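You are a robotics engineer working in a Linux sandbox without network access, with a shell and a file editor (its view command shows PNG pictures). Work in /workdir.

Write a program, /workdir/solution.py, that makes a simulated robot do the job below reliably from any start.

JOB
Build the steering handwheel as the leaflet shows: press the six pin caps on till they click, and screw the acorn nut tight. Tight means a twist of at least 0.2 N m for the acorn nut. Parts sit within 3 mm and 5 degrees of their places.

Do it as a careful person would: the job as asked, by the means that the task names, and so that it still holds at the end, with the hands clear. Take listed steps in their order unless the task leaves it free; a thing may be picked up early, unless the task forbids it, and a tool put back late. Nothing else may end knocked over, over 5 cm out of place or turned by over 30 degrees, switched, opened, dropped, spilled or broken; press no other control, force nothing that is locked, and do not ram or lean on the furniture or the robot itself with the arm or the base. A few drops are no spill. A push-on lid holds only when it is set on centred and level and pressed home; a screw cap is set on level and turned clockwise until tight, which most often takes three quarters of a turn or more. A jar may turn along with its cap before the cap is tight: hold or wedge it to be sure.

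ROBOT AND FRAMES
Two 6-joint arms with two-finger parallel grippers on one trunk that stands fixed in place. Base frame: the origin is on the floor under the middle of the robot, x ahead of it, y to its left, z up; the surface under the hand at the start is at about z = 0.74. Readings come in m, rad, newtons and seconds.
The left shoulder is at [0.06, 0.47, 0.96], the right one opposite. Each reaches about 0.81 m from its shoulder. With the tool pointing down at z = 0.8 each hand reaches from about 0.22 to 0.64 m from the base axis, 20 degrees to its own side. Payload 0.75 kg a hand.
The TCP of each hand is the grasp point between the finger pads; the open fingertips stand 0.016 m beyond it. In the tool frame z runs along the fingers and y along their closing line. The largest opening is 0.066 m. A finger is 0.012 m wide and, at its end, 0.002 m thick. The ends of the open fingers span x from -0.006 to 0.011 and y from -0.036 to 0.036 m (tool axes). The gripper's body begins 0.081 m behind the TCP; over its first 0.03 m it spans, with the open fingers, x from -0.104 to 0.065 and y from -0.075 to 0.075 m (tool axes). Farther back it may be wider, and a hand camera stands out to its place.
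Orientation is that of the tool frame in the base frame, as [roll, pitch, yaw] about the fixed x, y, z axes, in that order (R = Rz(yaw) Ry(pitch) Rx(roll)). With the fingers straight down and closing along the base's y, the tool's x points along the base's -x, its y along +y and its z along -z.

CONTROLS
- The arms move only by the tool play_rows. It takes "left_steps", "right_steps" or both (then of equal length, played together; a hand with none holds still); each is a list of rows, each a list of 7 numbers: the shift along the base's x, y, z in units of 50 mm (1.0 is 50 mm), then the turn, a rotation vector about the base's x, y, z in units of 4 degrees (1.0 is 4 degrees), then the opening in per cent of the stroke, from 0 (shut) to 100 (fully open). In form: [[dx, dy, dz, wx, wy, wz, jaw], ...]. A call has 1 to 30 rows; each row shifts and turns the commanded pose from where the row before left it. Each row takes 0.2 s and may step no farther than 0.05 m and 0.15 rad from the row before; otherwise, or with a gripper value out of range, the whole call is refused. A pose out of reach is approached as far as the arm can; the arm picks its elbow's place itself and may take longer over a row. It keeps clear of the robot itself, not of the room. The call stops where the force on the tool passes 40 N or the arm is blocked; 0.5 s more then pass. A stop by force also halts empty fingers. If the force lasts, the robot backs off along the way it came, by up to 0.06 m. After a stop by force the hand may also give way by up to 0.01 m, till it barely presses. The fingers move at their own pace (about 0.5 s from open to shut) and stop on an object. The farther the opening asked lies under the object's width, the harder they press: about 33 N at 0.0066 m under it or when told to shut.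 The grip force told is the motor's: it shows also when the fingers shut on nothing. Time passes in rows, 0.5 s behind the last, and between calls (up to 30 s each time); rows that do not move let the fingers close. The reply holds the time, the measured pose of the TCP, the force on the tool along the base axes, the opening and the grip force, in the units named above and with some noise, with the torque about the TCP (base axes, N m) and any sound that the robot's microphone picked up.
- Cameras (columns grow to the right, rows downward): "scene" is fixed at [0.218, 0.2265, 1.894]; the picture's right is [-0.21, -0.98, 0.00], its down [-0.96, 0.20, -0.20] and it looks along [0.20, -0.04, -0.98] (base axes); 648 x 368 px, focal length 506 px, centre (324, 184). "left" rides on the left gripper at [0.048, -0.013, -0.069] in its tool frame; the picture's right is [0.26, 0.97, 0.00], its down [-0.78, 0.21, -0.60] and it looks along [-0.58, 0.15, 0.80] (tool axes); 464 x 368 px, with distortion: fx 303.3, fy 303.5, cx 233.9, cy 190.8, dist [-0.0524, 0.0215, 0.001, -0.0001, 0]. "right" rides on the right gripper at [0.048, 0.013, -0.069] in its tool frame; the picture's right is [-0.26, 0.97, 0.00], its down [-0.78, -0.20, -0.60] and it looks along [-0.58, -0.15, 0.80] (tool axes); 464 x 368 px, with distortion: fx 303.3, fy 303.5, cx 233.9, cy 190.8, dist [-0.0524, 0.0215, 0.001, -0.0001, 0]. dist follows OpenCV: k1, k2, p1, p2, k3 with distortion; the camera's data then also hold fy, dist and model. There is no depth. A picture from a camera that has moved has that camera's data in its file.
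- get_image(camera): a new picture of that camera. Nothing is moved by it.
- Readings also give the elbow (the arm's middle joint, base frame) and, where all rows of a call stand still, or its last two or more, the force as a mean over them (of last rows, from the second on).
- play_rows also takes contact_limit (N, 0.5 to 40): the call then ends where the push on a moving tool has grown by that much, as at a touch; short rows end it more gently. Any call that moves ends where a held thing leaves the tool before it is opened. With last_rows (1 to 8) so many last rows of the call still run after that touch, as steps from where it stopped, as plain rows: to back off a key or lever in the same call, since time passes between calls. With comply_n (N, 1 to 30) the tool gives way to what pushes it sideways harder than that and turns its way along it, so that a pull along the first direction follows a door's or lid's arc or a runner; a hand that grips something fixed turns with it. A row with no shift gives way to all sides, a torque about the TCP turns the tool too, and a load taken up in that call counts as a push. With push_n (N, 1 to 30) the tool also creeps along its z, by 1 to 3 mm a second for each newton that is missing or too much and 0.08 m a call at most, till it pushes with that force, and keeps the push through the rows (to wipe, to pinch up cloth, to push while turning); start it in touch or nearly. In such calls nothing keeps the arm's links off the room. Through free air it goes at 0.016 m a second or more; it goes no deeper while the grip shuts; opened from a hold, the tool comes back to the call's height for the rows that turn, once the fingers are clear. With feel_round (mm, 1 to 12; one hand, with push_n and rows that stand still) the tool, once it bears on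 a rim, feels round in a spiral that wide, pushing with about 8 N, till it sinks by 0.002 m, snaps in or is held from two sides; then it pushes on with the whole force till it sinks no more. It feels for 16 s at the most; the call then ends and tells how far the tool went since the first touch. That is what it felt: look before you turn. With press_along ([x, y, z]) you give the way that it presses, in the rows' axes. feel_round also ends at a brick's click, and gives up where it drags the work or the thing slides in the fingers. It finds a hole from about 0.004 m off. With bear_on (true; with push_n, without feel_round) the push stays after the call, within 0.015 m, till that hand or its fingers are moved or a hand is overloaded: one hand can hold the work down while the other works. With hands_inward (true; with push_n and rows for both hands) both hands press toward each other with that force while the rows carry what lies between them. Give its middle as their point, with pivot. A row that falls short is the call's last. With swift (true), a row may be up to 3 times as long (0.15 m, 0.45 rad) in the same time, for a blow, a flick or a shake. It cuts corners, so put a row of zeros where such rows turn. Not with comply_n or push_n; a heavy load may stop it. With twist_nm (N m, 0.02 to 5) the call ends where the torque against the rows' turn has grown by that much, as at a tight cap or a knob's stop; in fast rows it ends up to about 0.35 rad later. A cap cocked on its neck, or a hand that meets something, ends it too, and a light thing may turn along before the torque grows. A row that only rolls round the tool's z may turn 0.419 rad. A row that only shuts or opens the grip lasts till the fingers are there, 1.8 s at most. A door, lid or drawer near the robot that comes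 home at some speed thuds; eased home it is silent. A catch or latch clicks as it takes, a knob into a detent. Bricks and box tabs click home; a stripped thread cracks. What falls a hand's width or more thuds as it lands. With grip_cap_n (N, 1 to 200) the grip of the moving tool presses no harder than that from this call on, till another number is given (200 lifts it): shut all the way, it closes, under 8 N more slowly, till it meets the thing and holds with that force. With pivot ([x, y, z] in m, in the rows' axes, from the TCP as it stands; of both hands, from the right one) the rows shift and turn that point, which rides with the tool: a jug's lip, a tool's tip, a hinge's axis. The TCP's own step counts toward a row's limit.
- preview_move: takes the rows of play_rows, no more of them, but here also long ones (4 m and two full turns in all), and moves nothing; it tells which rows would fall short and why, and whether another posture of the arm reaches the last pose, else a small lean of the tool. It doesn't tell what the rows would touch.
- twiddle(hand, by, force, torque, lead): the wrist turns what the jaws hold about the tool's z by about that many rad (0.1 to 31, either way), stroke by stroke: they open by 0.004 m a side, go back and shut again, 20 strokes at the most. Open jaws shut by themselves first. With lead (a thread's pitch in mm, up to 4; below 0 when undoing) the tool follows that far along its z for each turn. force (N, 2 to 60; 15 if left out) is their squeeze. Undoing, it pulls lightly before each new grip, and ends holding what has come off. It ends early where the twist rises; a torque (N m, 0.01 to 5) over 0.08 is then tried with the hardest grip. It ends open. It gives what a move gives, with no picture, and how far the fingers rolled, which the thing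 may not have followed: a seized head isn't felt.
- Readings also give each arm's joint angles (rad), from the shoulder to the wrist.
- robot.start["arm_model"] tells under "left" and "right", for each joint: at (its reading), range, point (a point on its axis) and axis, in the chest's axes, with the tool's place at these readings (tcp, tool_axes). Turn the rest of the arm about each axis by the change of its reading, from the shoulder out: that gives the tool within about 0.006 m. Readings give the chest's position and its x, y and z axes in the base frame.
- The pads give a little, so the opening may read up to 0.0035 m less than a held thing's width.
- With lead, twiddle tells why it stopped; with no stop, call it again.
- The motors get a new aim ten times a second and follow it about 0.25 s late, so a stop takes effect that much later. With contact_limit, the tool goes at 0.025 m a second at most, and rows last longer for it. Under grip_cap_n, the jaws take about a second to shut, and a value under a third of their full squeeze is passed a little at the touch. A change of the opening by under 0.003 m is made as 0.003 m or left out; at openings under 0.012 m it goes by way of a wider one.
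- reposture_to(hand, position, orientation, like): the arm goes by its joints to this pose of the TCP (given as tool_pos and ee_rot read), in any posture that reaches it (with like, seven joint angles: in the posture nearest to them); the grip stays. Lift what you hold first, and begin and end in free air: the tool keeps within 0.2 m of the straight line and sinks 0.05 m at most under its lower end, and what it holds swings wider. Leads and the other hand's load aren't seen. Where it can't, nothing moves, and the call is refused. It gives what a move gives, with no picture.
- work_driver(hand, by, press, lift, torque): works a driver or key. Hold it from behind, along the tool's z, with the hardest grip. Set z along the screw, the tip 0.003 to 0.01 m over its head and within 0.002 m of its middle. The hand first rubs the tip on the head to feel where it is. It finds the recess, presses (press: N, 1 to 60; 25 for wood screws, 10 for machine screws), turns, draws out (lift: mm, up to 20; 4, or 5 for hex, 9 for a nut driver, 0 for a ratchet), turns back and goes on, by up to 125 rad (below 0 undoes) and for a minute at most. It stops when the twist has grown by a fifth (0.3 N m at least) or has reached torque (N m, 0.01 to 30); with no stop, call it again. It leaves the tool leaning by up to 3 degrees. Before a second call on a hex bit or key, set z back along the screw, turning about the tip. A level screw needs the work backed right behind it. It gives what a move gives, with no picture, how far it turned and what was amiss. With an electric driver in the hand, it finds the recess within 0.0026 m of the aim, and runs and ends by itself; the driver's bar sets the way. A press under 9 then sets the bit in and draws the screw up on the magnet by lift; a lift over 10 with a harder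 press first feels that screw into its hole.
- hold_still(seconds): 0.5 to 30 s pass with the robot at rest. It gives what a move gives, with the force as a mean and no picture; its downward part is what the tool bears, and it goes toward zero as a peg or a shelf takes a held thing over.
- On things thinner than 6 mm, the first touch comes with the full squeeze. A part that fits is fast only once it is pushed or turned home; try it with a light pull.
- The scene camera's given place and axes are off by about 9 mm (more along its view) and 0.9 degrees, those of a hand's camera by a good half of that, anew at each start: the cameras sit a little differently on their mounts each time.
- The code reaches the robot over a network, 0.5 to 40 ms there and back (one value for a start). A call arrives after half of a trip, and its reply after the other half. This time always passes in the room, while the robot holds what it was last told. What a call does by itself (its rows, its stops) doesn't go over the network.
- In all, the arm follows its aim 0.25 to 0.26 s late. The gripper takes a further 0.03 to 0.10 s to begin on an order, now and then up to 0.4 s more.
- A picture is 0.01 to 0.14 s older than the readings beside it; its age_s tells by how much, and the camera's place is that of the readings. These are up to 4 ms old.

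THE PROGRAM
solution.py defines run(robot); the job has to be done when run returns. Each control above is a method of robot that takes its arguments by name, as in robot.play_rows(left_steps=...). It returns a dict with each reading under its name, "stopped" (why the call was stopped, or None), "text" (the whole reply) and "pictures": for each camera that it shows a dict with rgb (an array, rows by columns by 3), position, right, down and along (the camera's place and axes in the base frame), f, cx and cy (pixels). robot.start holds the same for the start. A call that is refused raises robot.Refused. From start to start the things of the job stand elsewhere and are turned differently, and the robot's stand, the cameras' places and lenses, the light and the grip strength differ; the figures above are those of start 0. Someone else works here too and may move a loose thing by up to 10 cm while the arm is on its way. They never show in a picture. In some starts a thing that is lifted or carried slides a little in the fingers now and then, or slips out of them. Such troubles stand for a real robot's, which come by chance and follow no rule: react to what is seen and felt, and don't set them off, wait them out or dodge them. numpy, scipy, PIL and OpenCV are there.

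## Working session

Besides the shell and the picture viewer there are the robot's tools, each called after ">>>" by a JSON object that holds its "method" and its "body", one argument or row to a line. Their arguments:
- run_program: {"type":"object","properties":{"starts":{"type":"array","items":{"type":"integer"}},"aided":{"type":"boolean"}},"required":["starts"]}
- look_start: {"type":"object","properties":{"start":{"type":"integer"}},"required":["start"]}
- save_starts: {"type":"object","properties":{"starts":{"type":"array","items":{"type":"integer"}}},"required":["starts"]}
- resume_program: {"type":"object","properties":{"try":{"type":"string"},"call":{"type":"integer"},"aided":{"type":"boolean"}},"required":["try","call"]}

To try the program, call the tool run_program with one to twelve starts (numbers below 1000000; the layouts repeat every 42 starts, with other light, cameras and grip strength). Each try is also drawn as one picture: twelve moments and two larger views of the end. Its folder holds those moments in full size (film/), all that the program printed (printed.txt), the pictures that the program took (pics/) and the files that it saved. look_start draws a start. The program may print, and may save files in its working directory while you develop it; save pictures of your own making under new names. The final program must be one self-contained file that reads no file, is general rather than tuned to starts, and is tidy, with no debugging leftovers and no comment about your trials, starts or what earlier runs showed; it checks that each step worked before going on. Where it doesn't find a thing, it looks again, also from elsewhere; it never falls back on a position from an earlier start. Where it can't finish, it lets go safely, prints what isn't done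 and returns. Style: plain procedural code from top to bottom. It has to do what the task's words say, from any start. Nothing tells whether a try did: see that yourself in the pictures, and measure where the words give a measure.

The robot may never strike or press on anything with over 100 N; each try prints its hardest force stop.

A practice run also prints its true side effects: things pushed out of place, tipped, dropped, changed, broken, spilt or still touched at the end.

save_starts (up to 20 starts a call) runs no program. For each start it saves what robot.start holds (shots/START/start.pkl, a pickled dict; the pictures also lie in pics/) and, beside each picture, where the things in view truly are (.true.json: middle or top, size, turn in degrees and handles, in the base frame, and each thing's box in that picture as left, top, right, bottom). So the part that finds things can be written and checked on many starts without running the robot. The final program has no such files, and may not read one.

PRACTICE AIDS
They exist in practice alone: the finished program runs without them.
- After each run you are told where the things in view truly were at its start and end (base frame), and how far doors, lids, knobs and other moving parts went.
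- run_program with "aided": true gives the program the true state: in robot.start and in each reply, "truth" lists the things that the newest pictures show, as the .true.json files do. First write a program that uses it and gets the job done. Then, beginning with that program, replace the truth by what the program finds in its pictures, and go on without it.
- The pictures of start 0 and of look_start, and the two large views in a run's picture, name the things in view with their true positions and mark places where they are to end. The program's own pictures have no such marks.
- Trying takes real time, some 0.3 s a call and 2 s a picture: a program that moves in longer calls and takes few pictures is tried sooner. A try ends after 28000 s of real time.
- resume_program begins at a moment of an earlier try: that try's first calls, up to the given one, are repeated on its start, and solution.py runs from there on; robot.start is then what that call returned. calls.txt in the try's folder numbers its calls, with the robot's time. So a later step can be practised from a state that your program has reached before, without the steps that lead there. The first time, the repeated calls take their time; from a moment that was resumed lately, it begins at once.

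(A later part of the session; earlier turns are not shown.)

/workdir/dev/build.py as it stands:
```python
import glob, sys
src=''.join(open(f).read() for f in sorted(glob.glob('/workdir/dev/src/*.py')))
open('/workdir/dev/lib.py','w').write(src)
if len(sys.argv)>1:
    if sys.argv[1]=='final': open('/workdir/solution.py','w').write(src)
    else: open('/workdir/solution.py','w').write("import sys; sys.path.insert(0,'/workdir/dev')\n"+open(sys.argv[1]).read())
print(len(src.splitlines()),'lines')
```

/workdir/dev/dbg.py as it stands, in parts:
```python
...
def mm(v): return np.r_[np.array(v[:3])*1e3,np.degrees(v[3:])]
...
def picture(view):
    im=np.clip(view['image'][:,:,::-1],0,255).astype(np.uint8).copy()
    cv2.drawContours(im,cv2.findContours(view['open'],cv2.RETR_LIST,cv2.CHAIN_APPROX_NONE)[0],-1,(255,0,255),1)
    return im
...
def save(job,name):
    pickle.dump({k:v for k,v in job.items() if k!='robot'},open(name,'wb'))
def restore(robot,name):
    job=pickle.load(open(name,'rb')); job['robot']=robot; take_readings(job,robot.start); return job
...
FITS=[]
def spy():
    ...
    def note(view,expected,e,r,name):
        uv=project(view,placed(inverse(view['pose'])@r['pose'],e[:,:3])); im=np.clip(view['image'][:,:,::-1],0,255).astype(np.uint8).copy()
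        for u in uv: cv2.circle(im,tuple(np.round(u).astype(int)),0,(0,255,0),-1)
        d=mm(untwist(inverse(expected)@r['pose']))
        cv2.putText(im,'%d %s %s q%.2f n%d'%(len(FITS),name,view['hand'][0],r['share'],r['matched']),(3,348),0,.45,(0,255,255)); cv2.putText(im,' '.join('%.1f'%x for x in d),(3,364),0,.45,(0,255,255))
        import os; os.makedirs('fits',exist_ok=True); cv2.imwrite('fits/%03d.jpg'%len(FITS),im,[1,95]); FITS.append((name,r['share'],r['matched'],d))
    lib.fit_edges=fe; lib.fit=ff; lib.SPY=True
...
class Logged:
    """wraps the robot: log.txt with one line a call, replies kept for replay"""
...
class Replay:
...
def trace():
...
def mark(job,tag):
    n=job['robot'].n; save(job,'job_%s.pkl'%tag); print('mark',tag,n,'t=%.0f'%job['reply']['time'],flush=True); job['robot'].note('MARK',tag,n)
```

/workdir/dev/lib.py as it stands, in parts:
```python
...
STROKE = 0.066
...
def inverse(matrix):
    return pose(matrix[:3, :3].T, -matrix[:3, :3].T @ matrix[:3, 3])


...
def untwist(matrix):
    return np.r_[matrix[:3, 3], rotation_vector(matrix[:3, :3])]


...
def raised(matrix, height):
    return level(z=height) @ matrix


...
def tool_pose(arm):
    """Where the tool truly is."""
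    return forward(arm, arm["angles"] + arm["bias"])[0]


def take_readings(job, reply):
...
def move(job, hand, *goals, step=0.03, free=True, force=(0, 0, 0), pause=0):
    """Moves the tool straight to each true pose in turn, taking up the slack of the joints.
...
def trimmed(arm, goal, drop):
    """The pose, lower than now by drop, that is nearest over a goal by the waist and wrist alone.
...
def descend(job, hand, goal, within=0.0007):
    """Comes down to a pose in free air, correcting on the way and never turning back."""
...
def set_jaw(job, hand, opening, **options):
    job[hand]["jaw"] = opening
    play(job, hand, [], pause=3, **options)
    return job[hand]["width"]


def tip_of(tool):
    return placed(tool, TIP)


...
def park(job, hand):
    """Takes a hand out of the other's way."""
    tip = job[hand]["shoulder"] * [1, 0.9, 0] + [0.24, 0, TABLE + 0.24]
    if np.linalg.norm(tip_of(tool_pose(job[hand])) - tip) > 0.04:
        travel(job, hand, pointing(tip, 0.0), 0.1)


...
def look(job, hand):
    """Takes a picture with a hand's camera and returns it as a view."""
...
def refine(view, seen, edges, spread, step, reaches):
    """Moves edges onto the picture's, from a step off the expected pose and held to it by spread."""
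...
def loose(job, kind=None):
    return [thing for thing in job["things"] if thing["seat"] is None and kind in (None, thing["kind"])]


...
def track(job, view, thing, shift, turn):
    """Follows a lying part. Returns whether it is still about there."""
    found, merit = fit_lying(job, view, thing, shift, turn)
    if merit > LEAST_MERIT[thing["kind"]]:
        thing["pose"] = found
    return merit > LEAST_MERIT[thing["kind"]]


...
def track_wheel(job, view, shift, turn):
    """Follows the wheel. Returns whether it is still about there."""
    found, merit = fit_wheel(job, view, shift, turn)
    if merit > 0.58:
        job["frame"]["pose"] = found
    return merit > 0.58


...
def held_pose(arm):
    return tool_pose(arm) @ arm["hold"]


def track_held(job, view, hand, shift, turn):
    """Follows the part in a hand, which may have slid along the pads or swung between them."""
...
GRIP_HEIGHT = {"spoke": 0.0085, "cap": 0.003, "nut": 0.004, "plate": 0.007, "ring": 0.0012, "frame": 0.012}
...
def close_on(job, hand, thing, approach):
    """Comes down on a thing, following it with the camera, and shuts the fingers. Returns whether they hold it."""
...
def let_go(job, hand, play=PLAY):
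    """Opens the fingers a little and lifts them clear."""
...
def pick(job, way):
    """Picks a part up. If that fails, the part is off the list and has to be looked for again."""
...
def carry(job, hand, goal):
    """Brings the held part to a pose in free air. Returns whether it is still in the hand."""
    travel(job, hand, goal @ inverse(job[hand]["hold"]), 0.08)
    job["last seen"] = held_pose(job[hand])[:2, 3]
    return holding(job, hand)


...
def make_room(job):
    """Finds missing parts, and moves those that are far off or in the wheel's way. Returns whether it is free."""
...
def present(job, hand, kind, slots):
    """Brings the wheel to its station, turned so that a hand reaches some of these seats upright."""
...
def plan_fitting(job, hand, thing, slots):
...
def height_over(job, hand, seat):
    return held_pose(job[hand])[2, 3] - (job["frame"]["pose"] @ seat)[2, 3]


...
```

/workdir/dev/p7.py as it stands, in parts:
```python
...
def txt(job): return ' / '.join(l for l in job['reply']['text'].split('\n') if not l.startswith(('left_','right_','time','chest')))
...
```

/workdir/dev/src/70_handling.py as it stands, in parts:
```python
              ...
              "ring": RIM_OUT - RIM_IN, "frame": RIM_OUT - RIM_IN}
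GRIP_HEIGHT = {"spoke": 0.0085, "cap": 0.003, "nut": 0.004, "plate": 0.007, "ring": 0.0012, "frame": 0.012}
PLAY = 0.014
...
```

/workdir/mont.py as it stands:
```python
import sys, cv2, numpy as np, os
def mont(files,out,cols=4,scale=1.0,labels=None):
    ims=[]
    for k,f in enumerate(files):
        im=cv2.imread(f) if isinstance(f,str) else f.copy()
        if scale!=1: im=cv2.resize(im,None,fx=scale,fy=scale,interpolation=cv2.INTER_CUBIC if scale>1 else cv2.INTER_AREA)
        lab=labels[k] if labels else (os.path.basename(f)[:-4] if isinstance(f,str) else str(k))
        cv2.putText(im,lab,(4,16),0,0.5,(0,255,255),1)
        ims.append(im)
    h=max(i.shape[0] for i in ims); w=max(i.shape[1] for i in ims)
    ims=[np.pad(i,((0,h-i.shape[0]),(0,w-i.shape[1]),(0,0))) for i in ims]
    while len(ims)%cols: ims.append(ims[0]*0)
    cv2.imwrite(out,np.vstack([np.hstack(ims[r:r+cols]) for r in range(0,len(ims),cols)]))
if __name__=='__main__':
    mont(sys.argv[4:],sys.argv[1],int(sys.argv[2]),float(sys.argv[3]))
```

```bash
cd /workdir/runs/016_start1; tail -32 log.txt | cut -c1-250; ls fits
```

```text
     track_wheel True #5 q0.73 n185 d[ 0.9  0.6  0.7 -0.  -0.  -0. ] true-est [6 0 0] yaw 1 tilt 0
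35 659s play r shift_wheel>close_on>descend>move p[ 410 -201  772] F[0 0 0] w46.9
36 660s play r shift_wheel>close_on>descend>move p[ 410 -201  771] F[0 1 1] w46.9
37 660s play r shift_wheel>close_on>descend>move p[ 411 -201  769] F[0 0 1] w46.9
38 661s play r shift_wheel>close_on>descend>move p[ 412 -203  767] F[ 0 -1  1] w46.9
39 662s play r shift_wheel>close_on>descend>move p[ 410 -202  767] F[0 1 0] w46.9
40 663s play r shift_wheel>close_on>set_jaw p[ 409 -202  767] F[1 0 4] w32.3
41 664s play r shift_wheel>move p[ 424 -171  764] F[-1 -7  3] w33.0
42 665s play r shift_wheel>move p[ 422 -167  764] F[0 2 4] w32.6
43 667s play r shift_wheel>let_go>set_jaw p[ 423 -168  764] F[0 0 2] w46.6
44 668s play r shift_wheel>let_go>move p[ 423 -168  824] F[ 0  0 -2] w46.6
45 669s play r shift_wheel>set_jaw p[ 423 -168  825] F[ 1  0 -2] w65.6
46 0s get_ r shift_wheel
     track_wheel True #6 q0.73 n249 d[ 3.8  0.4  0.3  0.  -0.   0.6] true-est [6 0 0] yaw 1 tilt 0
     shift_wheel True
47 671s play r pick>close_on>park>travel>move p[ 423 -168  856] F[0 0 0] w65.6
48 673s play r pick>close_on>park>travel>move p[ 318 -421 1006] F[3 0 0] w65.6
49 675s play l pick>close_on>travel>move p[437 334 831] F[-2  1  0] w65.6
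50 0s get_ l pick>close_on
     track ring True #7 q0.91 n121 d[ 2.  -0.8 -2.  -0.2 -0.   0.2] true-est [2 2 0] yaw 1 tilt 0
51 676s play l pick>close_on>move p[447 329 809] F[-1 -1  2] w46.6
52 677s play l pick>close_on>descend>move p[445 330 803] F[-1 -1  1] w46.6
53 678s play l pick>close_on>descend>move p[444 331 799] F[-2  0  0] w46.6
54 0s get_ l pick>close_on
     track ring True #8 q0.86 n98 d[-1.8 -0.1 -1.  -0.1 -0.  -0.2] true-est [3 1 0] yaw 1 tilt 0
55 680s play l pick>close_on>descend>move p[444 333 780] F[0 0 1] w46.6
56 681s play l pick>close_on>descend>move p[444 333 774] F[0 0 1] w46.6
57 682s play l pick>close_on>set_jaw p[444 333 774] F[-2  2  4] w32.0
58 683s play l pick>move p[440 333 800] F[ 0  0 -4] w32.0
     pick ring left True cost 0.5 lean 0
59 684s play l thread_on>carry>travel>move p[442 331 840] F[ 2 -1 -2] w0.0 STOP stopped in row 2 (left hand): the held thing left the tool; the commanded pose is now the measured one
     thread_on False
000.jpg
001.jpg
002.jpg
003.jpg
004.jpg
005.jpg
006.jpg
007.jpg
008.jpg
```

```bash
cd /workdir/runs/016_start1; ls film; python /workdir/mont.py /tmp/m.png 3 1 fits/007.jpg fits/008.jpg $(ls film/* | tail -1)
```

```text
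00_0s.png
01_28s.png
02_57s.png
03_84s.png
04_138s.png
05_173s.png
06_218s.png
07_276s.png
08_342s.png
09_451s.png
10_562s.png
11_684s.png
```

View /tmp/m.png

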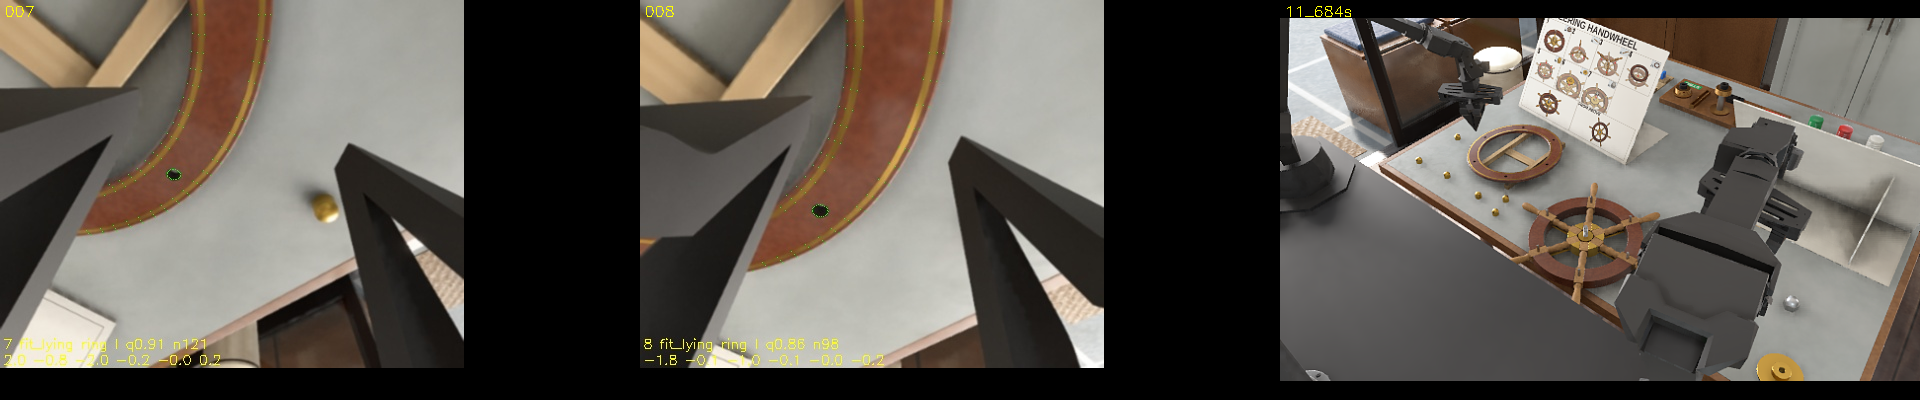

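```bash
cd /workdir/dev; cat > p8.py <<'EOF'
from dbg import *
def run(robot):
    robot=Logged(robot); spy(); trace(); job=restore(robot,'/workdir/runs/015_start1/job_spokes.pkl'); L=lib
    del job['stations'][0]; h='left'; arm=job[h]
    L.make_room(job); L.present(job,h,'ring',(0,)); park(job,'right'); mark(job,'prering'); ims=[]
    for H in (.0012,-.002,-.006):
        GRIP_HEIGHT['ring']=H; th=loose(job,'ring')[0]; way=plan_fitting(job,h,th,(0,))
        ok=L.close_on(job,h,th,way['approach']); t0=tool_pose(arm); print('H',H,ok,arm['width'],'tip over underside %.1f'%(1e3*(tip_of(t0)[2]-th['pose'][2,3])),job['reply']['left_gripper_force'])
        for z in (.01,.03,.05,.07):
            s=move(job,h,raised(t0,z),step=.005); v=look(job,h); ims.append(picture(v)); tr=[t for t in robot.truth if t['name']=='face ring']
            print('  z',z,'tool dz %.1f'%(1e3*(tool_pose(arm)[2,3]-t0[2,3])),arm['width'],[(t['centre'],t['tilt'],t['foot_top_z']) for t in tr],job['reply']['left_ft_force'],job['reply']['left_torque'],s)
            if s: break
        if not s: move(job,h,t0,step=.005,free=False)
        L.let_go(job,h); set_jaw(job,h,STROKE); L.track(job,look(job,h),th,.01,.1)
    mont(ims,'m.png',4,.7)
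EOF
python build.py p8.py
```

```text
1641 lines
```

>>> {"method": "resume_program", "body": {
  "try": "015_start1",
  "call": 500,
  "aided": true
}}

```text
start 1: the program ran to its end; ended at 738 s after 115 calls; force stops 0; side effects: none; picture: runs/017_start1/film.png
truly, at the start (base frame, m): wheel frame middle [0.475, -0.08, 0.767], turned -90.0 degrees; wheel spoke middle [0.385, -0.423, 0.749], turned -89.0 degrees; wheel spoke middle [0.301, -0.405, 0.749], turned 82.0 degrees; wheel spoke middle [0.42, -0.446, 0.749], turned -90.0 degrees; wheel spoke middle [0.48, -0.377, 0.749], turned -88.0 degrees; wheel spoke middle [0.537, -0.372, 0.749], turned -92.0 degrees; wheel spoke middle [0.593, -0.418, 0.749], turned -81.0 degrees; face ring middle [0.496, 0.237, 0.758], turned -89.0 degrees; hub plate middle [0.322, -0.262, 0.748], turned -91.0 degrees; pin cap middle [0.464, 0.082, 0.748], turned 47.0 degrees; pin cap middle [0.453, 0.439, 0.748], turned -80.0 degrees; pin cap middle [0.327, 0.333, 0.748], turned -135.0 degrees; pin cap middle [0.322, 0.438, 0.748], turned 44.0 degrees; pin cap middle [0.323, 0.214, 0.748], turned 68.0 degrees; pin cap middle [0.307, -0.047, 0.748], turned -30.0 degrees; acorn nut middle [0.315, 0.066, 0.753], turned -111.0 degrees
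truly, at the end (base frame, m): wheel frame middle [0.364, -0.086, 0.767], turned 151.0 degrees; wheel spoke middle [0.277, -0.139, 0.757], turned -149.0 degrees; wheel spoke middle [0.361, 0.015, 0.757], turned 91.0 degrees; wheel spoke middle [0.452, -0.135, 0.757], turned -29.0 degrees; wheel spoke middle [0.275, -0.038, 0.757], turned 151.0 degrees; wheel spoke middle [0.45, -0.034, 0.757], turned 31.0 degrees; wheel spoke middle [0.367, -0.187, 0.757], turned -88.0 degrees; face ring middle [0.494, 0.24, 0.758], turned -89.0 degrees; hub plate middle [0.328, -0.549, 0.748], turned -111.0 degrees; pin cap middle [0.355, 0.151, 0.748], turned 91.0 degrees; pin cap middle [0.453, 0.439, 0.748], turned -80.0 degrees; pin cap middle [0.327, 0.333, 0.748], turned -135.0 degrees; pin cap middle [0.322, 0.438, 0.748], turned 44.0 degrees; pin cap middle [0.323, 0.214, 0.748], turned 68.0 degrees; pin cap middle [0.307, 0.138, 0.748], turned -26.0 degrees; acorn nut middle [0.479, -0.509, 0.753], turned -111.0 degrees
mark prering 45 t=670
H 0.0012 True 0.032 tip over underside -0.0 30.0
  z 0.01 tool dz 7.4 0.032 [([0.493, 0.239, 0.765], 1, [0.759, 0.77])] [1.1, 0.4, -3.9] [0.09, 0.0, -0.01] None
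  z 0.03 tool dz 30.3 0.032 [([0.494, 0.238, 0.789], 0, [0.784, 0.793])] [-0.5, -0.6, -4.7] [0.12, 0.01, 0.01] None
  z 0.05 tool dz 49.6 0.032 [([0.496, 0.238, 0.808], 0, [0.803, 0.812])] [0.1, 0.1, -3.6] [0.15, 0.01, 0.02] None
  z 0.07 tool dz 70.1 0.032 [([0.495, 0.238, 0.829], 0, [0.823, 0.834])] [0.7, 0.7, -3.9] [0.12, -0.02, 0.01] None
H -0.002 True 0.032 tip over underside -1.9 29.9
  z 0.01 tool dz 5.3 0.032 [([0.493, 0.242, 0.762], 1, [0.756, 0.768])] [1.0, -0.5, -2.6] [0.12, 0.02, -0.02] None
  z 0.03 tool dz 29.6 0.032 [([0.495, 0.241, 0.787], 0, [0.783, 0.792])] [-0.2, 0.9, -3.9] [0.11, 0.02, 0.01] None
  z 0.05 tool dz 51.1 0.032 [([0.497, 0.24, 0.809], 0, [0.805, 0.813])] [-0.4, -0.4, -3.7] [0.12, 0.03, 0.01] None
  z 0.07 tool dz 70.0 0.032 [([0.496, 0.24, 0.828], 0, [0.823, 0.832])] [0.5, -0.4, -4.7] [0.09, 0.0, 0.02] None
H -0.006 True 0.032 tip over underside -5.5 30.0
  z 0.01 tool dz 7.4 0.032 [([0.493, 0.243, 0.764], 1, [0.759, 0.77])] [0.8, -0.3, -3.8] [0.1, -0.01, -0.02] None
  z 0.03 tool dz 29.3 0.032 [([0.494, 0.241, 0.787], 0, [0.783, 0.791])] [1.0, -0.1, -3.8] [0.13, -0.01, -0.02] None
  z 0.05 tool dz 49.7 0.032 [([0.495, 0.241, 0.807], 0, [0.803, 0.811])] [1.0, 0.7, -3.3] [0.11, -0.03, 0.02] None
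  z 0.07 tool dz 69.1 0.032 [([0.494, 0.241, 0.826], 0, [0.822, 0.831])] [0.5, -0.2, -3.6] [0.07, 0.0, 0.0] None
```

```bash
cd /workdir/dev; grep 'close_on>set_jaw' ../runs/017_start1/log.txt | tail -3; cat > p8.py <<'EOF'
from dbg import *
def run(robot):
    robot=Logged(robot); spy(); trace(); job=restore(robot,'/workdir/runs/017_start1/job_prering.pkl'); L=lib
    h='left'; arm=job[h]
    for H in (.0012,.0012,.003,-.003,.0045):
        GRIP_HEIGHT['ring']=H; th=loose(job,'ring')[0]; way=plan_fitting(job,h,th,(0,))
        ok=L.close_on(job,h,th,way['approach']); t0=tool_pose(arm); print('H',H,ok,arm['width'],'tip over underside %.1f'%(1e3*(tip_of(t0)[2]-th['pose'][2,3])),job['reply']['left_tool_pos'][2])
        for z,st in ((.03,.01),(.067,.035),(.03,.035),(.067,.035)):
            s=move(job,h,raised(t0,z),step=st)
            if s: break
        v=look(job,h); tr=[t for t in robot.truth if t['name']=='face ring']
        print('  z',z,'tool dz %.1f'%(1e3*(tool_pose(arm)[2,3]-t0[2,3])),arm['width'],[(t['centre'],t['tilt']) for t in tr],s)
        if not s: move(job,h,t0,step=.005,free=False)
        L.let_go(job,h); set_jaw(job,h,STROKE); L.track(job,look(job,h),th,.01,.1)
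EOF
python build.py p8.py; wc -l ../runs/017_start1/calls.txt; sed -n '544,547p' ../runs/017_start1/calls.txt | cut -c1-100
```

```text
56 681s play l close_on>set_jaw p[443 332 772] F[0 1 2] w32.0
79 703s play l close_on>set_jaw p[444 334 770] F[-2  0  6] w32.0
102 725s play l close_on>set_jaw p[442 335 766] F[ 0 -1  8] w32.0
1641 lines
615 ../runs/017_start1/calls.txt
544 668.0 s play_rows
545 670.3 s play_rows
546 672.5 s play_rows
547 672.5 s get_image
```

>>> {"method": "resume_program", "body": {
  "try": "017_start1",
  "call": 545,
  "aided": true
}}

```text
start 1: the program ran to its end; ended at 763 s after 94 calls; force stops 0; side effects: none; picture: runs/018_start1/film.png
truly, at the start (base frame, m): wheel frame middle [0.475, -0.08, 0.767], turned -90.0 degrees; wheel spoke middle [0.385, -0.423, 0.749], turned -89.0 degrees; wheel spoke middle [0.301, -0.405, 0.749], turned 82.0 degrees; wheel spoke middle [0.42, -0.446, 0.749], turned -90.0 degrees; wheel spoke middle [0.48, -0.377, 0.749], turned -88.0 degrees; wheel spoke middle [0.537, -0.372, 0.749], turned -92.0 degrees; wheel spoke middle [0.593, -0.418, 0.749], turned -81.0 degrees; face ring middle [0.496, 0.237, 0.758], turned -89.0 degrees; hub plate middle [0.322, -0.262, 0.748], turned -91.0 degrees; pin cap middle [0.464, 0.082, 0.748], turned 47.0 degrees; pin cap middle [0.453, 0.439, 0.748], turned -80.0 degrees; pin cap middle [0.327, 0.333, 0.748], turned -135.0 degrees; pin cap middle [0.322, 0.438, 0.748], turned 44.0 degrees; pin cap middle [0.323, 0.214, 0.748], turned 68.0 degrees; pin cap middle [0.307, -0.047, 0.748], turned -30.0 degrees; acorn nut middle [0.315, 0.066, 0.753], turned -111.0 degrees
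truly, at the end (base frame, m): wheel frame middle [0.364, -0.086, 0.767], turned 151.0 degrees; wheel spoke middle [0.277, -0.139, 0.757], turned -149.0 degrees; wheel spoke middle [0.361, 0.015, 0.757], turned 91.0 degrees; wheel spoke middle [0.452, -0.135, 0.757], turned -29.0 degrees; wheel spoke middle [0.275, -0.038, 0.757], turned 151.0 degrees; wheel spoke middle [0.45, -0.034, 0.757], turned 31.0 degrees; wheel spoke middle [0.367, -0.187, 0.757], turned -88.0 degrees; face ring middle [0.497, 0.231, 0.758], turned -89.0 degrees; hub plate middle [0.328, -0.549, 0.748], turned -111.0 degrees; pin cap middle [0.355, 0.151, 0.748], turned 91.0 degrees; pin cap middle [0.453, 0.439, 0.748], turned -80.0 degrees; pin cap middle [0.327, 0.333, 0.748], turned -135.0 degrees; pin cap middle [0.322, 0.438, 0.748], turned 44.0 degrees; pin cap middle [0.323, 0.214, 0.748], turned 68.0 degrees; pin cap middle [0.307, 0.138, 0.748], turned -26.0 degrees; acorn nut middle [0.479, -0.509, 0.753], turned -111.0 degrees
H 0.0012 True 0.032 tip over underside 1.2 0.7731
  z 0.067 tool dz 62.5 0.032 [([0.494, 0.237, 0.82], 0)] None
H 0.0012 True 0.032 tip over underside 0.6 0.7726
  z 0.067 tool dz 63.5 0.032 [([0.493, 0.238, 0.821], 1)] None
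H 0.003 True 0.032 tip over underside 3.2 0.7751
  z 0.067 tool dz 64.2 0.032 [([0.493, 0.242, 0.822], 0)] None
H -0.003 True 0.032 tip over underside -2.9 0.7691
  z 0.067 tool dz 63.5 0.032 [([0.489, 0.24, 0.821], 0)] None
H 0.0045 True 0.032 tip over underside 4.9 0.7768
  z 0.03 tool dz 24.0 0.0 [([0.497, 0.231, 0.758], 0)] stopped in row 4 (left hand): the held thing left the tool; the commanded pose is now the measured one
```

```bash
cd /workdir/dev; sed -i 's/"ring": 0.0012/"ring": -0.001/' src/70_handling.py; sed -i "s#015_start1/job_spokes.pkl#017_start1/job_prering.pkl#; /del job\['stations'\]/d" p7.py; python build.py p7.py
```

```text
1641 lines
```

>>> {"method": "resume_program", "body": {
  "try": "017_start1",
  "call": 545,
  "aided": true
}}

```text
start 1: the program ran to its end; ended at 954 s after 315 calls; force stops 0; side effects: wheel nut is still touched; picture: runs/019_start1/film.png
truly, at the start (base frame, m): wheel frame middle [0.475, -0.08, 0.767], turned -90.0 degrees; wheel spoke middle [0.385, -0.423, 0.749], turned -89.0 degrees; wheel spoke middle [0.301, -0.405, 0.749], turned 82.0 degrees; wheel spoke middle [0.42, -0.446, 0.749], turned -90.0 degrees; wheel spoke middle [0.48, -0.377, 0.749], turned -88.0 degrees; wheel spoke middle [0.537, -0.372, 0.749], turned -92.0 degrees; wheel spoke middle [0.593, -0.418, 0.749], turned -81.0 degrees; face ring middle [0.496, 0.237, 0.758], turned -89.0 degrees; hub plate middle [0.322, -0.262, 0.748], turned -91.0 degrees; pin cap middle [0.464, 0.082, 0.748], turned 47.0 degrees; pin cap middle [0.453, 0.439, 0.748], turned -80.0 degrees; pin cap middle [0.327, 0.333, 0.748], turned -135.0 degrees; pin cap middle [0.322, 0.438, 0.748], turned 44.0 degrees; pin cap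 middle [0.323, 0.214, 0.748], turned 68.0 degrees; pin cap middle [0.307, -0.047, 0.748], turned -30.0 degrees; acorn nut middle [0.315, 0.066, 0.753], turned -111.0 degrees
truly, at the end (base frame, m): wheel frame middle [0.35, -0.105, 0.767], turned 151.0 degrees; wheel spoke middle [0.263, -0.158, 0.757], turned -149.0 degrees; wheel spoke middle [0.348, -0.004, 0.757], turned 91.0 degrees; wheel spoke middle [0.439, -0.154, 0.757], turned -29.0 degrees; wheel spoke middle [0.262, -0.056, 0.757], turned 151.0 degrees; wheel spoke middle [0.437, -0.053, 0.757], turned 31.0 degrees; wheel spoke middle [0.352, -0.206, 0.757], turned -89.0 degrees; face ring middle [0.35, -0.105, 0.77], turned -89.0 degrees; hub plate middle [0.35, -0.105, 0.774], turned -154.0 degrees; pin cap middle [0.355, 0.151, 0.748], turned 91.0 degrees; pin cap middle [0.453, 0.439, 0.748], turned -80.0 degrees; pin cap middle [0.256, -0.053, 0.782], turned -143.0 degrees; pin cap middle [0.348, 0.004, 0.782], turned 0.0 degrees; pin cap middle [0.323, 0.214, 0.748], turned 68.0 degrees; pin cap middle [0.307, 0.138, 0.748], turned -26.0 degrees; acorn nut middle [0.352, -0.102, 0.825], turned -149.0 degrees
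ring left present True pick True 0.032 thread True h 3.1
 seat [-0.6  0.6  0.7 -0.3  0.3 -0. ]
mark ring 33 t=702
cap left present True pick True 0.015 thread True h 3.0
  F 5 [ 0.5  0.3  2.8  0.3  0.2 -0. ] [-2.0, 2.4, 6.9] left joints allow a turn about the tool's z of: [2.967, -3.142]
  F 10 [ 0.4  0.2  2.9  0.3  0.2 -0. ] [-0.6, -0.1, 5.5] left joints allow a turn about the tool's z of: [2.967, -3.142]
  F 15 [-0.2  0.1  2.2  0.6  0.  -0.2] [1.5, -5.6, 6.7] left joints allow a turn about the tool's z of: [2.967, -3.142]
  F 20 [-0.7  0.1 -0.8  0.8  0.  -0.8] [2.6, -5.8, 16.5] left joints allow a turn about the tool's z of: [2.967, -3.142] / heard: snap
  F 25 [-0.8  0.2 -1.   0.9  0.1 -0.5] [2.7, -7.9, 14.2] left joints allow a turn about the tool's z of: [2.967, -3.142]
 seat [ 0.6 -0.   0.5 -0.2  0.  -0. ]
cap left present True pick True 0.0143 thread True h 3.8
  F 5 [ 0.   0.1  2.8  0.4 -0.3 -0.1] [-1.6, 2.8, 6.1] left joints allow a turn about the tool's z of: [3.665, -2.269]
  F 10 [ 0.2  0.1  2.8  0.4 -0.4 -0.1] [1.0, -2.9, 6.1] left joints allow a turn about the tool's z of: [3.665, -2.269]
  F 15 [ 0.   0.1  2.7  0.5 -0.6 -0.3] [1.4, -3.7, 8.3] left joints allow a turn about the tool's z of: [3.665, -2.269]
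  F 20 [-0.2  0.2  2.4  0.5 -0.7 -0.4] [1.3, -8.0, 11.7] left joints allow a turn about the tool's z of: [3.665, -2.269]
  F 25 [-1.7  0.5 -3.   1.2 -0.6 -0.7] [-1.9, -2.4, 20.0] left joints allow a turn about the tool's z of: [3.665, -2.269] / heard: snap
 seat [-0.1  0.3  2.5 -0.1  0.1 -0. ]
mark caps 196 t=844
['stopped', 'text', 'time', 'left_tool_pos', 'left_ee_rot', 'left_ft_force', 'left_mean force', 'left_torque', 'left_width', 'left_gripper_force', 'left_joint angles', 'left_elbow', 'right_tool_pos', 'right_ee_rot', 'right_ft_force', 'right_mean force', 'right_torque', 'right_width', 'right_gripper_force', 'right_joint angles', 'right_elbow', "left joints allow a turn about the tool's z of", 'chest position', 'chest axes', 'truth', 'pictures']
plate right present True pick True 0.0313 thread True h 2.9
 seat None
mark plate 230 t=880
nut right present True pick True 0.0252 thread False h 30.6
315 [0.5, -0.4, -2.0]
```

```bash
cd /workdir/runs/019_start1; grep -n '' log.txt | grep -A200 'pick ring' | grep -E '^[0-9]+:  ' | head -14 | cut -c1-130; echo; grep '^  ' log.txt | grep -A45 'pick plate' | cut -c5-130; grep -n 'thread_on>move' log.txt | tail -12 | cut -c1-100
```

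```text
16:     pick ring left True cost 0.5 lean 0
21:     track_held True #2 q0.72 n61 d[ 0.8  1.   0.   0.1  0.9 -0.1] true-est [6 2 0] yaw -0 tilt 1
22:     track_wheel True #3 q0.71 n58 d[ 0.9  1.7 -0.1  0.  -0.   0.3] true-est [6 2 0] yaw 0 tilt 0
30:     track_held True #4 q0.85 n74 d[-0.2  0.2  0.2  0.1  0.   0.1] true-est [6 1 0] yaw 0 tilt 1
31:     track_wheel True #5 q0.77 n60 d[ 0.4 -0.7 -0.3  0.  -0.  -0.1] true-est [6 1 0] yaw 0 tilt 0
37:     height_over [ 0.4  1.1 19.2  0.3  0.2  0.2]
39:     height_over [-0.3  0.1 12.  -0.1  0.2  0.1]
40:     height_over [-0.3  0.1 12.  -0.1  0.2  0.1]
42:     height_over [-0.8  0.4  3.1  0.1  0.1  0.1]
43:     thread_on True
48:     track_wheel True #6 q0.59 n206 d[-0.4 -0.3  0.2  0.  -0.  -0. ] true-est [6 1 0] yaw 0 tilt 0
49:     seat_error ring [-0.6  0.6  0.7 -0.3  0.3 -0. ] #7 q0.91 n115 d[-0.6  0.6  0.7 -0.3  0.3 -0. ]
50:     MARK ring 33
51:     make_room True

 pick plate right True cost 0.3 lean 0
 track_held True #50 q0.74 n73 d[-0.8  0.2 -0.7  0.2 -0.3  0. ] true-est [6 1 0] yaw -0 tilt 3
 track_wheel True #51 q0.66 n219 d[-0.5 -1.2 -0.7 -0.1  0.   0.1] true-est [6 0 0] yaw 0 tilt 0
 track_held True #52 q0.72 n73 d[-0.2  0.1  0.1  0.2 -0.   0. ] true-est [6 0 0] yaw 0 tilt 1
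 track_wheel True #53 q0.64 n242 d[ 0.6  0.8  0.2 -0.1  0.  -0.1] true-est [7 1 0] yaw 0 tilt 0
 height_over [-0.  -0.6 31.5 -0.9 -0.4 -0.2]
 height_over [ 0.1  0.3 23.3 -0.7 -0.1  0.3]
 height_over [ 0.1  0.3 23.3 -0.7 -0.1  0.3]
 height_over [ 0.5 -0.3  2.9 -0.7 -0.2  0.3]
 thread_on True
 track_wheel False #54 q0.52 n599 d[-0.3  0.1  0.  -0.2 -0.1  0.1] true-est [7 1 0] yaw 0 tilt 0
 seat_error plate None #54 q0.52 n599 d[-0.3  0.1  0.  -0.2 -0.1  0.1]
 MARK plate 230
 make_room True
 shift_wheel True
 track nut True #55 q0.64 n68 d[-0.2  0.4  0.6 -0.  -0.  -0.4] true-est [9 1 0] yaw 1 tilt 0
 track nut True #56 q0.67 n68 d[-0.5  0.2  0.8 -0.  -0.   0. ] true-est [9 1 0] yaw 1 tilt 0
 pick nut right True cost 0.3 lean 0
 track_held True #57 q0.86 n50 d[-0.5  0.3 -0.5  0.  -0.3  0. ] true-est [ 6  1 -1] yaw 1 tilt 2
 track_wheel True #58 q0.65 n323 d[-1.  -1.7 -0.2 -0.1 -0.  -0.1] true-est [ 7 -1  0] yaw 0 tilt 0
 track_held True #59 q0.91 n51 d[ 0. -0. -0.  0. -0.  0.] true-est [6 0 0] yaw 0 tilt 0
 track_wheel True #60 q0.66 n356 d[ 0.9  2.  -0.  -0.1 -0.1 -0.1] true-est [6 1 0] yaw 0 tilt 0
 height_over [ 0.3  0.  14.6 -0.6  0.2  0.2]
 height_over [ 0.   0.5  9.4 -0.5  0.  -0.2]
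 track_held True #61 q0.88 n50 d[ 0.  -0.   0.1 -0.1  0.3  0. ] true-est [6 1 0] yaw 0 tilt 0
 track_wheel True #62 q0.66 n359 d[ 2.7  1.5  0.4 -0.1 -0.   0.2] true-est [7 1 0] yaw 0 tilt 0
 track_held True #63 q0.89 n51 d[-0.   0.   0.1 -0.1  0.   0.1] true-est [ 6  0 -1] yaw 0 tilt 1
 track_wheel True #64 q0.70 n340 d[-0.5 -0.6 -0.2 -0.1 -0.   0. ] true-est [7 1 0] yaw 0 tilt 0
 height_over [ 0.4  0.5 15.1  0.4 -0.   0. ]
 height_over [ 0.3  0.7  9.2  0.4 -0.  -0. ]
 track_held True #65 q0.95 n53 d[ 0.   0.   0.2 -0.  -0.1 -0. ] true-est [ 6  1 -1] yaw 1 tilt 1
 track_wheel True #66 q0.67 n367 d[ 3.4  2.   0.2 -0.1 -0.  -0. ] true-est [7 1 0] yaw 0 tilt 0
 track_held True #67 q0.89 n50 d[-0.  -0.   0.1 -0.   0.  -0. ] true-est [6 0 0] yaw 0 tilt 0
 track_wheel True #68 q0.71 n357 d[-0.4  0.3 -0.3 -0.1 -0.  -0.1] true-est [6 1 0] yaw 0 tilt 0
 height_over [ 0.1 -0.1 13.2  0.  -0.   0.1]
 height_over [ 0.   0.3  9.1  0.1 -0.1  0. ]
 track_held True #69 q0.86 n50 d[ 0.3  0.   0.3 -0.1  0.3  0.1] true-est [6 0 0] yaw 1 tilt 1
 track_wheel True #70 q0.64 n361 d[ 5.5  1.6  0.3 -0.1 -0.1 -0. ] true-est [7 0 0] yaw 0 tilt 0
 track_held True #71 q0.91 n52 d[-0.  -0.   0.  -0.1 -0.   0.1] true-est [7 0 0] yaw 0 tilt 1
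 track_wheel True #72 q0.65 n322 d[-0.3 -0.1 -0.3 -0.1 -0.  -0. ] true-est [7 0 0] yaw 0 tilt 0
 height_over [-0.1 -0.3 12.9  0.5 -0.  -0. ]
 height_over [ 0.2 -0.7  9.3  0.3 -0.  -0.1]
 track_held True #73 q0.95 n54 d[ 0.1  0.   0.3 -0.2  0.1  0.1] true-est [ 6  1 -1] yaw 1 tilt 1
 track_wheel True #74 q0.66 n376 d[ 5.8  3.   1.  -0.  -0.1 -0.1] true-est [ 5  1 -1] yaw 0 tilt 0
 track_held True #75 q0.97 n56 d[-0.  -0.   0.  -0.1 -0.   0. ] true-est [6 0 0] yaw 1 tilt 1
 track_wheel True #76 q0.70 n344 d[ 0.6 -0.3 -0.9 -0.1 -0.1 -0. ] true-est [6 1 0] yaw 0 tilt 0
372:256 908s play r thread_on>move p[362 -80 832] F[ 2  3 -3] w25.5
384:265 915s play r thread_on>move p[360 -81 810] F[ 0 -2 10] w25.2
386:266 916s play r thread_on>move p[360 -82 828] F[ 0  0 -2] w25.2
390:268 917s play r thread_on>move p[360 -82 832] F[ 2  3 -1] w25.2
404:279 926s play r thread_on>move p[359 -85 810] F[ 0 -2  7] w25.2
406:280 927s play r thread_on>move p[358 -85 829] F[ 0  0 -3] w25.5
410:282 928s play r thread_on>move p[356 -87 832] F[ 2  3 -2] w25.5
426:295 938s play r thread_on>move p[355 -90 811] F[-3 -3  6] w25.2
428:296 939s play r thread_on>move p[355 -91 832] F[ 1  2 -3] w25.5
432:298 940s play r thread_on>move p[354 -92 832] F[ 2  4 -2] w25.5
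451:314 952s play r thread_on>move p[351 -94 811] F[ 0 -1  6] w25.5
453:315 954s play r thread_on>move p[351 -96 832] F[ 0  0 -2] w25.5
```

```bash
cd /workdir/dev; python - <<'EOF'
s=open('dbg.py').read()
s=s.replace("""        for u in uv: cv2.circle(im,tuple(np.round(u).astype(int)),0,(0,255,0),-1)
        d=mm""","""        ok=refine(view,inverse(view['pose'])@r['pose'],e,np.full(6,1e-7),np.zeros(6),(2,))[2] if len(e) else []
        for u,k in zip(uv,ok): cv2.circle(im,tuple(np.round(u).astype(int)),0,(0,255,0) if k else (255,0,255),-1)
        VIEWS.append((name,view,expected,e,r)) if KEEP else 0
        d=mm""").replace("FITS=[]\n","FITS=[]; VIEWS=[]; KEEP=[]\n")
s=s.replace("cv2.imwrite('fits/%03d.jpg'%len(FITS),im,[1,95])","cv2.imwrite('fits/%03d.png'%len(FITS),im)")
s+='''
def replay(folder,probe):
    """runs a probe offline on recorded replies, in /tmp/replay"""
    import importlib,shutil; shutil.rmtree('/tmp/replay',ignore_errors=True); os.makedirs('/tmp/replay'); os.chdir('/tmp/replay')
    try: importlib.import_module(probe).run(Replay(folder))
    except (EOFError,AssertionError) as e: print('replay ended',repr(e))
'''
open('dbg.py','w').write(s)
EOF
python -c "
from dbg import *
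replay('/workdir/runs/019_start1','p7')" | tail -3; cd /tmp/replay; grep -E 'seat_error cap' log.txt; python /workdir/mont.py /tmp/m.png 2 1.6 fits/{003,006,054,058}.png
```

```text
mark plate 230 t=880
nut right present True pick True 0.0252 thread False h 30.6
315 [0.5, -0.4, -2.0]
     seat_error cap [ 0.6 -0.   0.5 -0.2  0.  -0. ] #23 q0.82 n49 d[ 0.6 -0.   0.5 -0.2  0.  -0. ]
     seat_error cap [-0.1  0.3  2.5 -0.1  0.1 -0. ] #47 q0.88 n53 d[-0.1  0.3  2.5 -0.1  0.1 -0. ]
```

View /tmp/m.png

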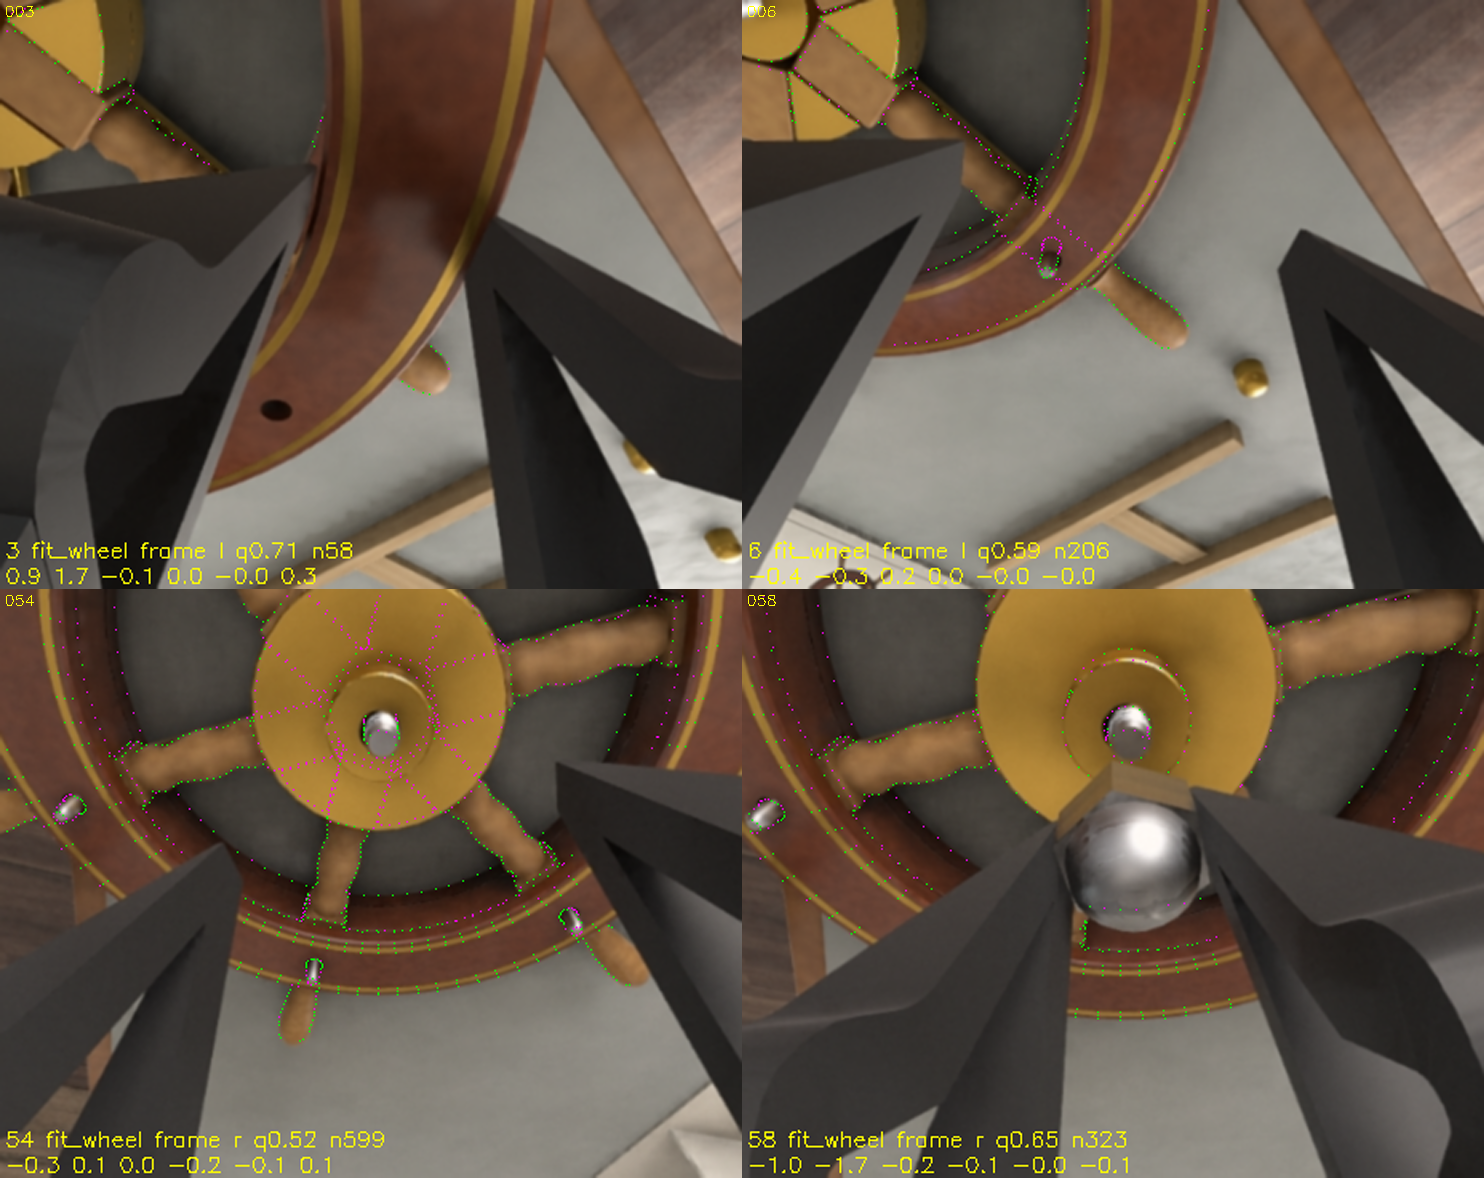

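```bash
cd /workdir/dev; cat > p9.py <<'EOF'
from dbg import *
from p7 import txt
def run(robot):
    robot=Logged(robot); spy(); trace(); job=restore(robot,'/workdir/runs/019_start1/job_plate.pkl'); L=lib
    h='right'; arm=job[h]; th=loose(job,'nut')[0]; way=plan_fitting(job,h,th,(0,)); L.pick(job,way); seat=way['seat']; E=.0119
    over=lambda z:raised(job['frame']['pose']@seat,z)@inverse(arm['hold']); rel=lambda:mm(untwist(inverse(job['frame']['pose']@seat)@held_pose(arm))).round(1)
    carry(job,h,raised(job['frame']['pose']@seat,E+.024))
    for c in (.011,.003):
        v=look(job,h); L.track_held(job,v,h,.001,.02); L.track_wheel(job,v,.002,.02); descend(job,h,over(E+c))
    move(job,h,trimmed(arm,over(.007),height_over(job,h,seat)-.007),step=.003,free=False); print(rel(),robot.n); save(job,'job_on.pkl'); pickle.dump(seat,open('seat.pkl','wb'))
    for i in range(8):
        r=robot.twiddle(hand=h,by=6.3,force=20,torque=.35,lead=1.5); take_readings(job,r); v=look(job,h)
        print(i,r['time'],rel(),r['right_width'],r['right_ft_force'],r['stopped'],txt(job),[(t['centre'],t['yaw'],t['tilt']) for t in robot.truth if t['name'] in('acorn nut','wheel frame')])
        if 'twist' in r['text'] and i>0 and 'no stop' not in r['text']: pass
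    print(list(r))
EOF
python build.py p9.py
```

```text
1641 lines
```

>>> {"method": "resume_program", "body": {
  "try": "019_start1",
  "call": 775,
  "aided": true
}}

```text
start 1: the program ran to its end; ended at 1114 s after 38 calls; force stops 0; side effects: none; picture: runs/020_start1/film.png
truly, at the start (base frame, m): wheel frame middle [0.475, -0.08, 0.767], turned -90.0 degrees; wheel spoke middle [0.385, -0.423, 0.749], turned -89.0 degrees; wheel spoke middle [0.301, -0.405, 0.749], turned 82.0 degrees; wheel spoke middle [0.42, -0.446, 0.749], turned -90.0 degrees; wheel spoke middle [0.48, -0.377, 0.749], turned -88.0 degrees; wheel spoke middle [0.537, -0.372, 0.749], turned -92.0 degrees; wheel spoke middle [0.593, -0.418, 0.749], turned -81.0 degrees; face ring middle [0.496, 0.237, 0.758], turned -89.0 degrees; hub plate middle [0.322, -0.262, 0.748], turned -91.0 degrees; pin cap middle [0.464, 0.082, 0.748], turned 47.0 degrees; pin cap middle [0.453, 0.439, 0.748], turned -80.0 degrees; pin cap middle [0.327, 0.333, 0.748], turned -135.0 degrees; pin cap middle [0.322, 0.438, 0.748], turned 44.0 degrees; pin cap middle [0.323, 0.214, 0.748], turned 68.0 degrees; pin cap middle [0.307, -0.047, 0.748], turned -30.0 degrees; acorn nut middle [0.315, 0.066, 0.753], turned -111.0 degrees
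truly, at the end (base frame, m): wheel frame middle [0.364, -0.089, 0.767], turned 149.0 degrees; wheel spoke middle [0.275, -0.139, 0.757], turned -151.0 degrees; wheel spoke middle [0.365, 0.012, 0.757], turned 89.0 degrees; wheel spoke middle [0.45, -0.14, 0.757], turned -31.0 degrees; wheel spoke middle [0.276, -0.037, 0.757], turned 149.0 degrees; wheel spoke middle [0.452, -0.04, 0.757], turned 29.0 degrees; wheel spoke middle [0.362, -0.19, 0.757], turned -90.0 degrees; face ring middle [0.363, -0.089, 0.77], turned -91.0 degrees; hub plate middle [0.364, -0.089, 0.774], turned -160.0 degrees; pin cap middle [0.355, 0.151, 0.748], turned 91.0 degrees; pin cap middle [0.453, 0.439, 0.748], turned -80.0 degrees; pin cap middle [0.271, -0.033, 0.782], turned -145.0 degrees; pin cap middle [0.365, 0.02, 0.782], turned -2.0 degrees; pin cap middle [0.323, 0.214, 0.748], turned 68.0 degrees; pin cap middle [0.307, 0.138, 0.748], turned -26.0 degrees; acorn nut middle [0.364, -0.089, 0.795], turned -163.0 degrees
[ 0.5  0.2  9.5 -1.   0.1 -0.2] 22
0 930.1 [-2.4  1.9 10.2 -1.5  0.3  0. ] 0.0394 [1.1, 0.8, -0.1] None fingers rolled: 6.301 / strokes: 3 [([0.364, -0.086, 0.767], 151.0, 0), ([0.364, -0.086, 0.802], -148.0, 0)]
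1 957.0 [-2.1  2.2  9.9 -1.3  0.6  0.2] 0.0405 [-0.2, 0.1, -0.5] None fingers rolled: 6.301 / strokes: 3 [([0.365, -0.086, 0.767], 152.0, 0), ([0.365, -0.086, 0.801], -148.0, 0)]
2 984.0 [-1.5  1.6  9.7 -1.3  0.6  0.3] 0.0405 [1.0, 1.6, 0.8] None fingers rolled: 6.301 / strokes: 3 [([0.365, -0.086, 0.767], 152.0, 0), ([0.365, -0.086, 0.799], -148.0, 0)]
3 1011.2 [-1.6  1.2 10.6 -1.6  0.5 -0.4] 0.0405 [-0.6, -1.5, -0.2] None fingers rolled: 6.301 / strokes: 3 [([0.364, -0.086, 0.767], 152.0, 0), ([0.364, -0.086, 0.798], -149.0, 0)]
4 1038.5 [-3.4  1.2  9.3 -2.   0.3 -0.8] 0.0394 [-0.1, -0.7, -0.1] None fingers rolled: 6.301 / strokes: 3 [([0.363, -0.087, 0.767], 151.0, 0), ([0.363, -0.087, 0.796], -149.0, 0)]
5 1065.5 [-4.3 -0.5  1.4 -2.9 -0.  -1.2] 0.0398 [0.0, -1.0, 0.1] None fingers rolled: 6.301 / strokes: 3 [([0.361, -0.088, 0.767], 151.0, 0), ([0.361, -0.088, 0.795], -150.0, 0)]
6 1101.1 [   2.2   -2.9   -3.2   -2.4   -2.1 -132. ] 0.0609 [0.5, 0.6, 0.3] the twist at the wrist rose to the torque asked for fingers rolled: 0.524 / strokes: 2 / stopped: the twist at the wrist rose to the torque asked for [([0.364, -0.089, 0.767], 149.0, 0), ([0.364, -0.089, 0.795], -160.0, 0)]
7 1113.5 [   1.2   -2.3   -3.6   -2.5   -1.7 -135.2] 0.0398 [0.8, 0.2, -0.1] the twist at the wrist rose to the torque asked for fingers rolled: 0.0 / strokes: 2 / stopped: the twist at the wrist rose to the torque asked for [([0.364, -0.089, 0.767], 149.0, 0), ([0.364, -0.089, 0.795], -163.0, 0)]
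['stopped', 'text', 'time', 'left_tool_pos', 'left_ee_rot', 'left_ft_force', 'left_mean force', 'left_torque', 'left_width', 'left_gripper_force', 'left_joint angles', 'left_elbow', 'right_tool_pos', 'right_ee_rot', 'right_ft_force', 'right_mean force', 'right_torque', 'right_width', 'right_gripper_force', 'right_joint angles', 'right_elbow', 'chest position', 'chest axes', 'fingers rolled', 'strokes', 'truth', 'pictures']
```

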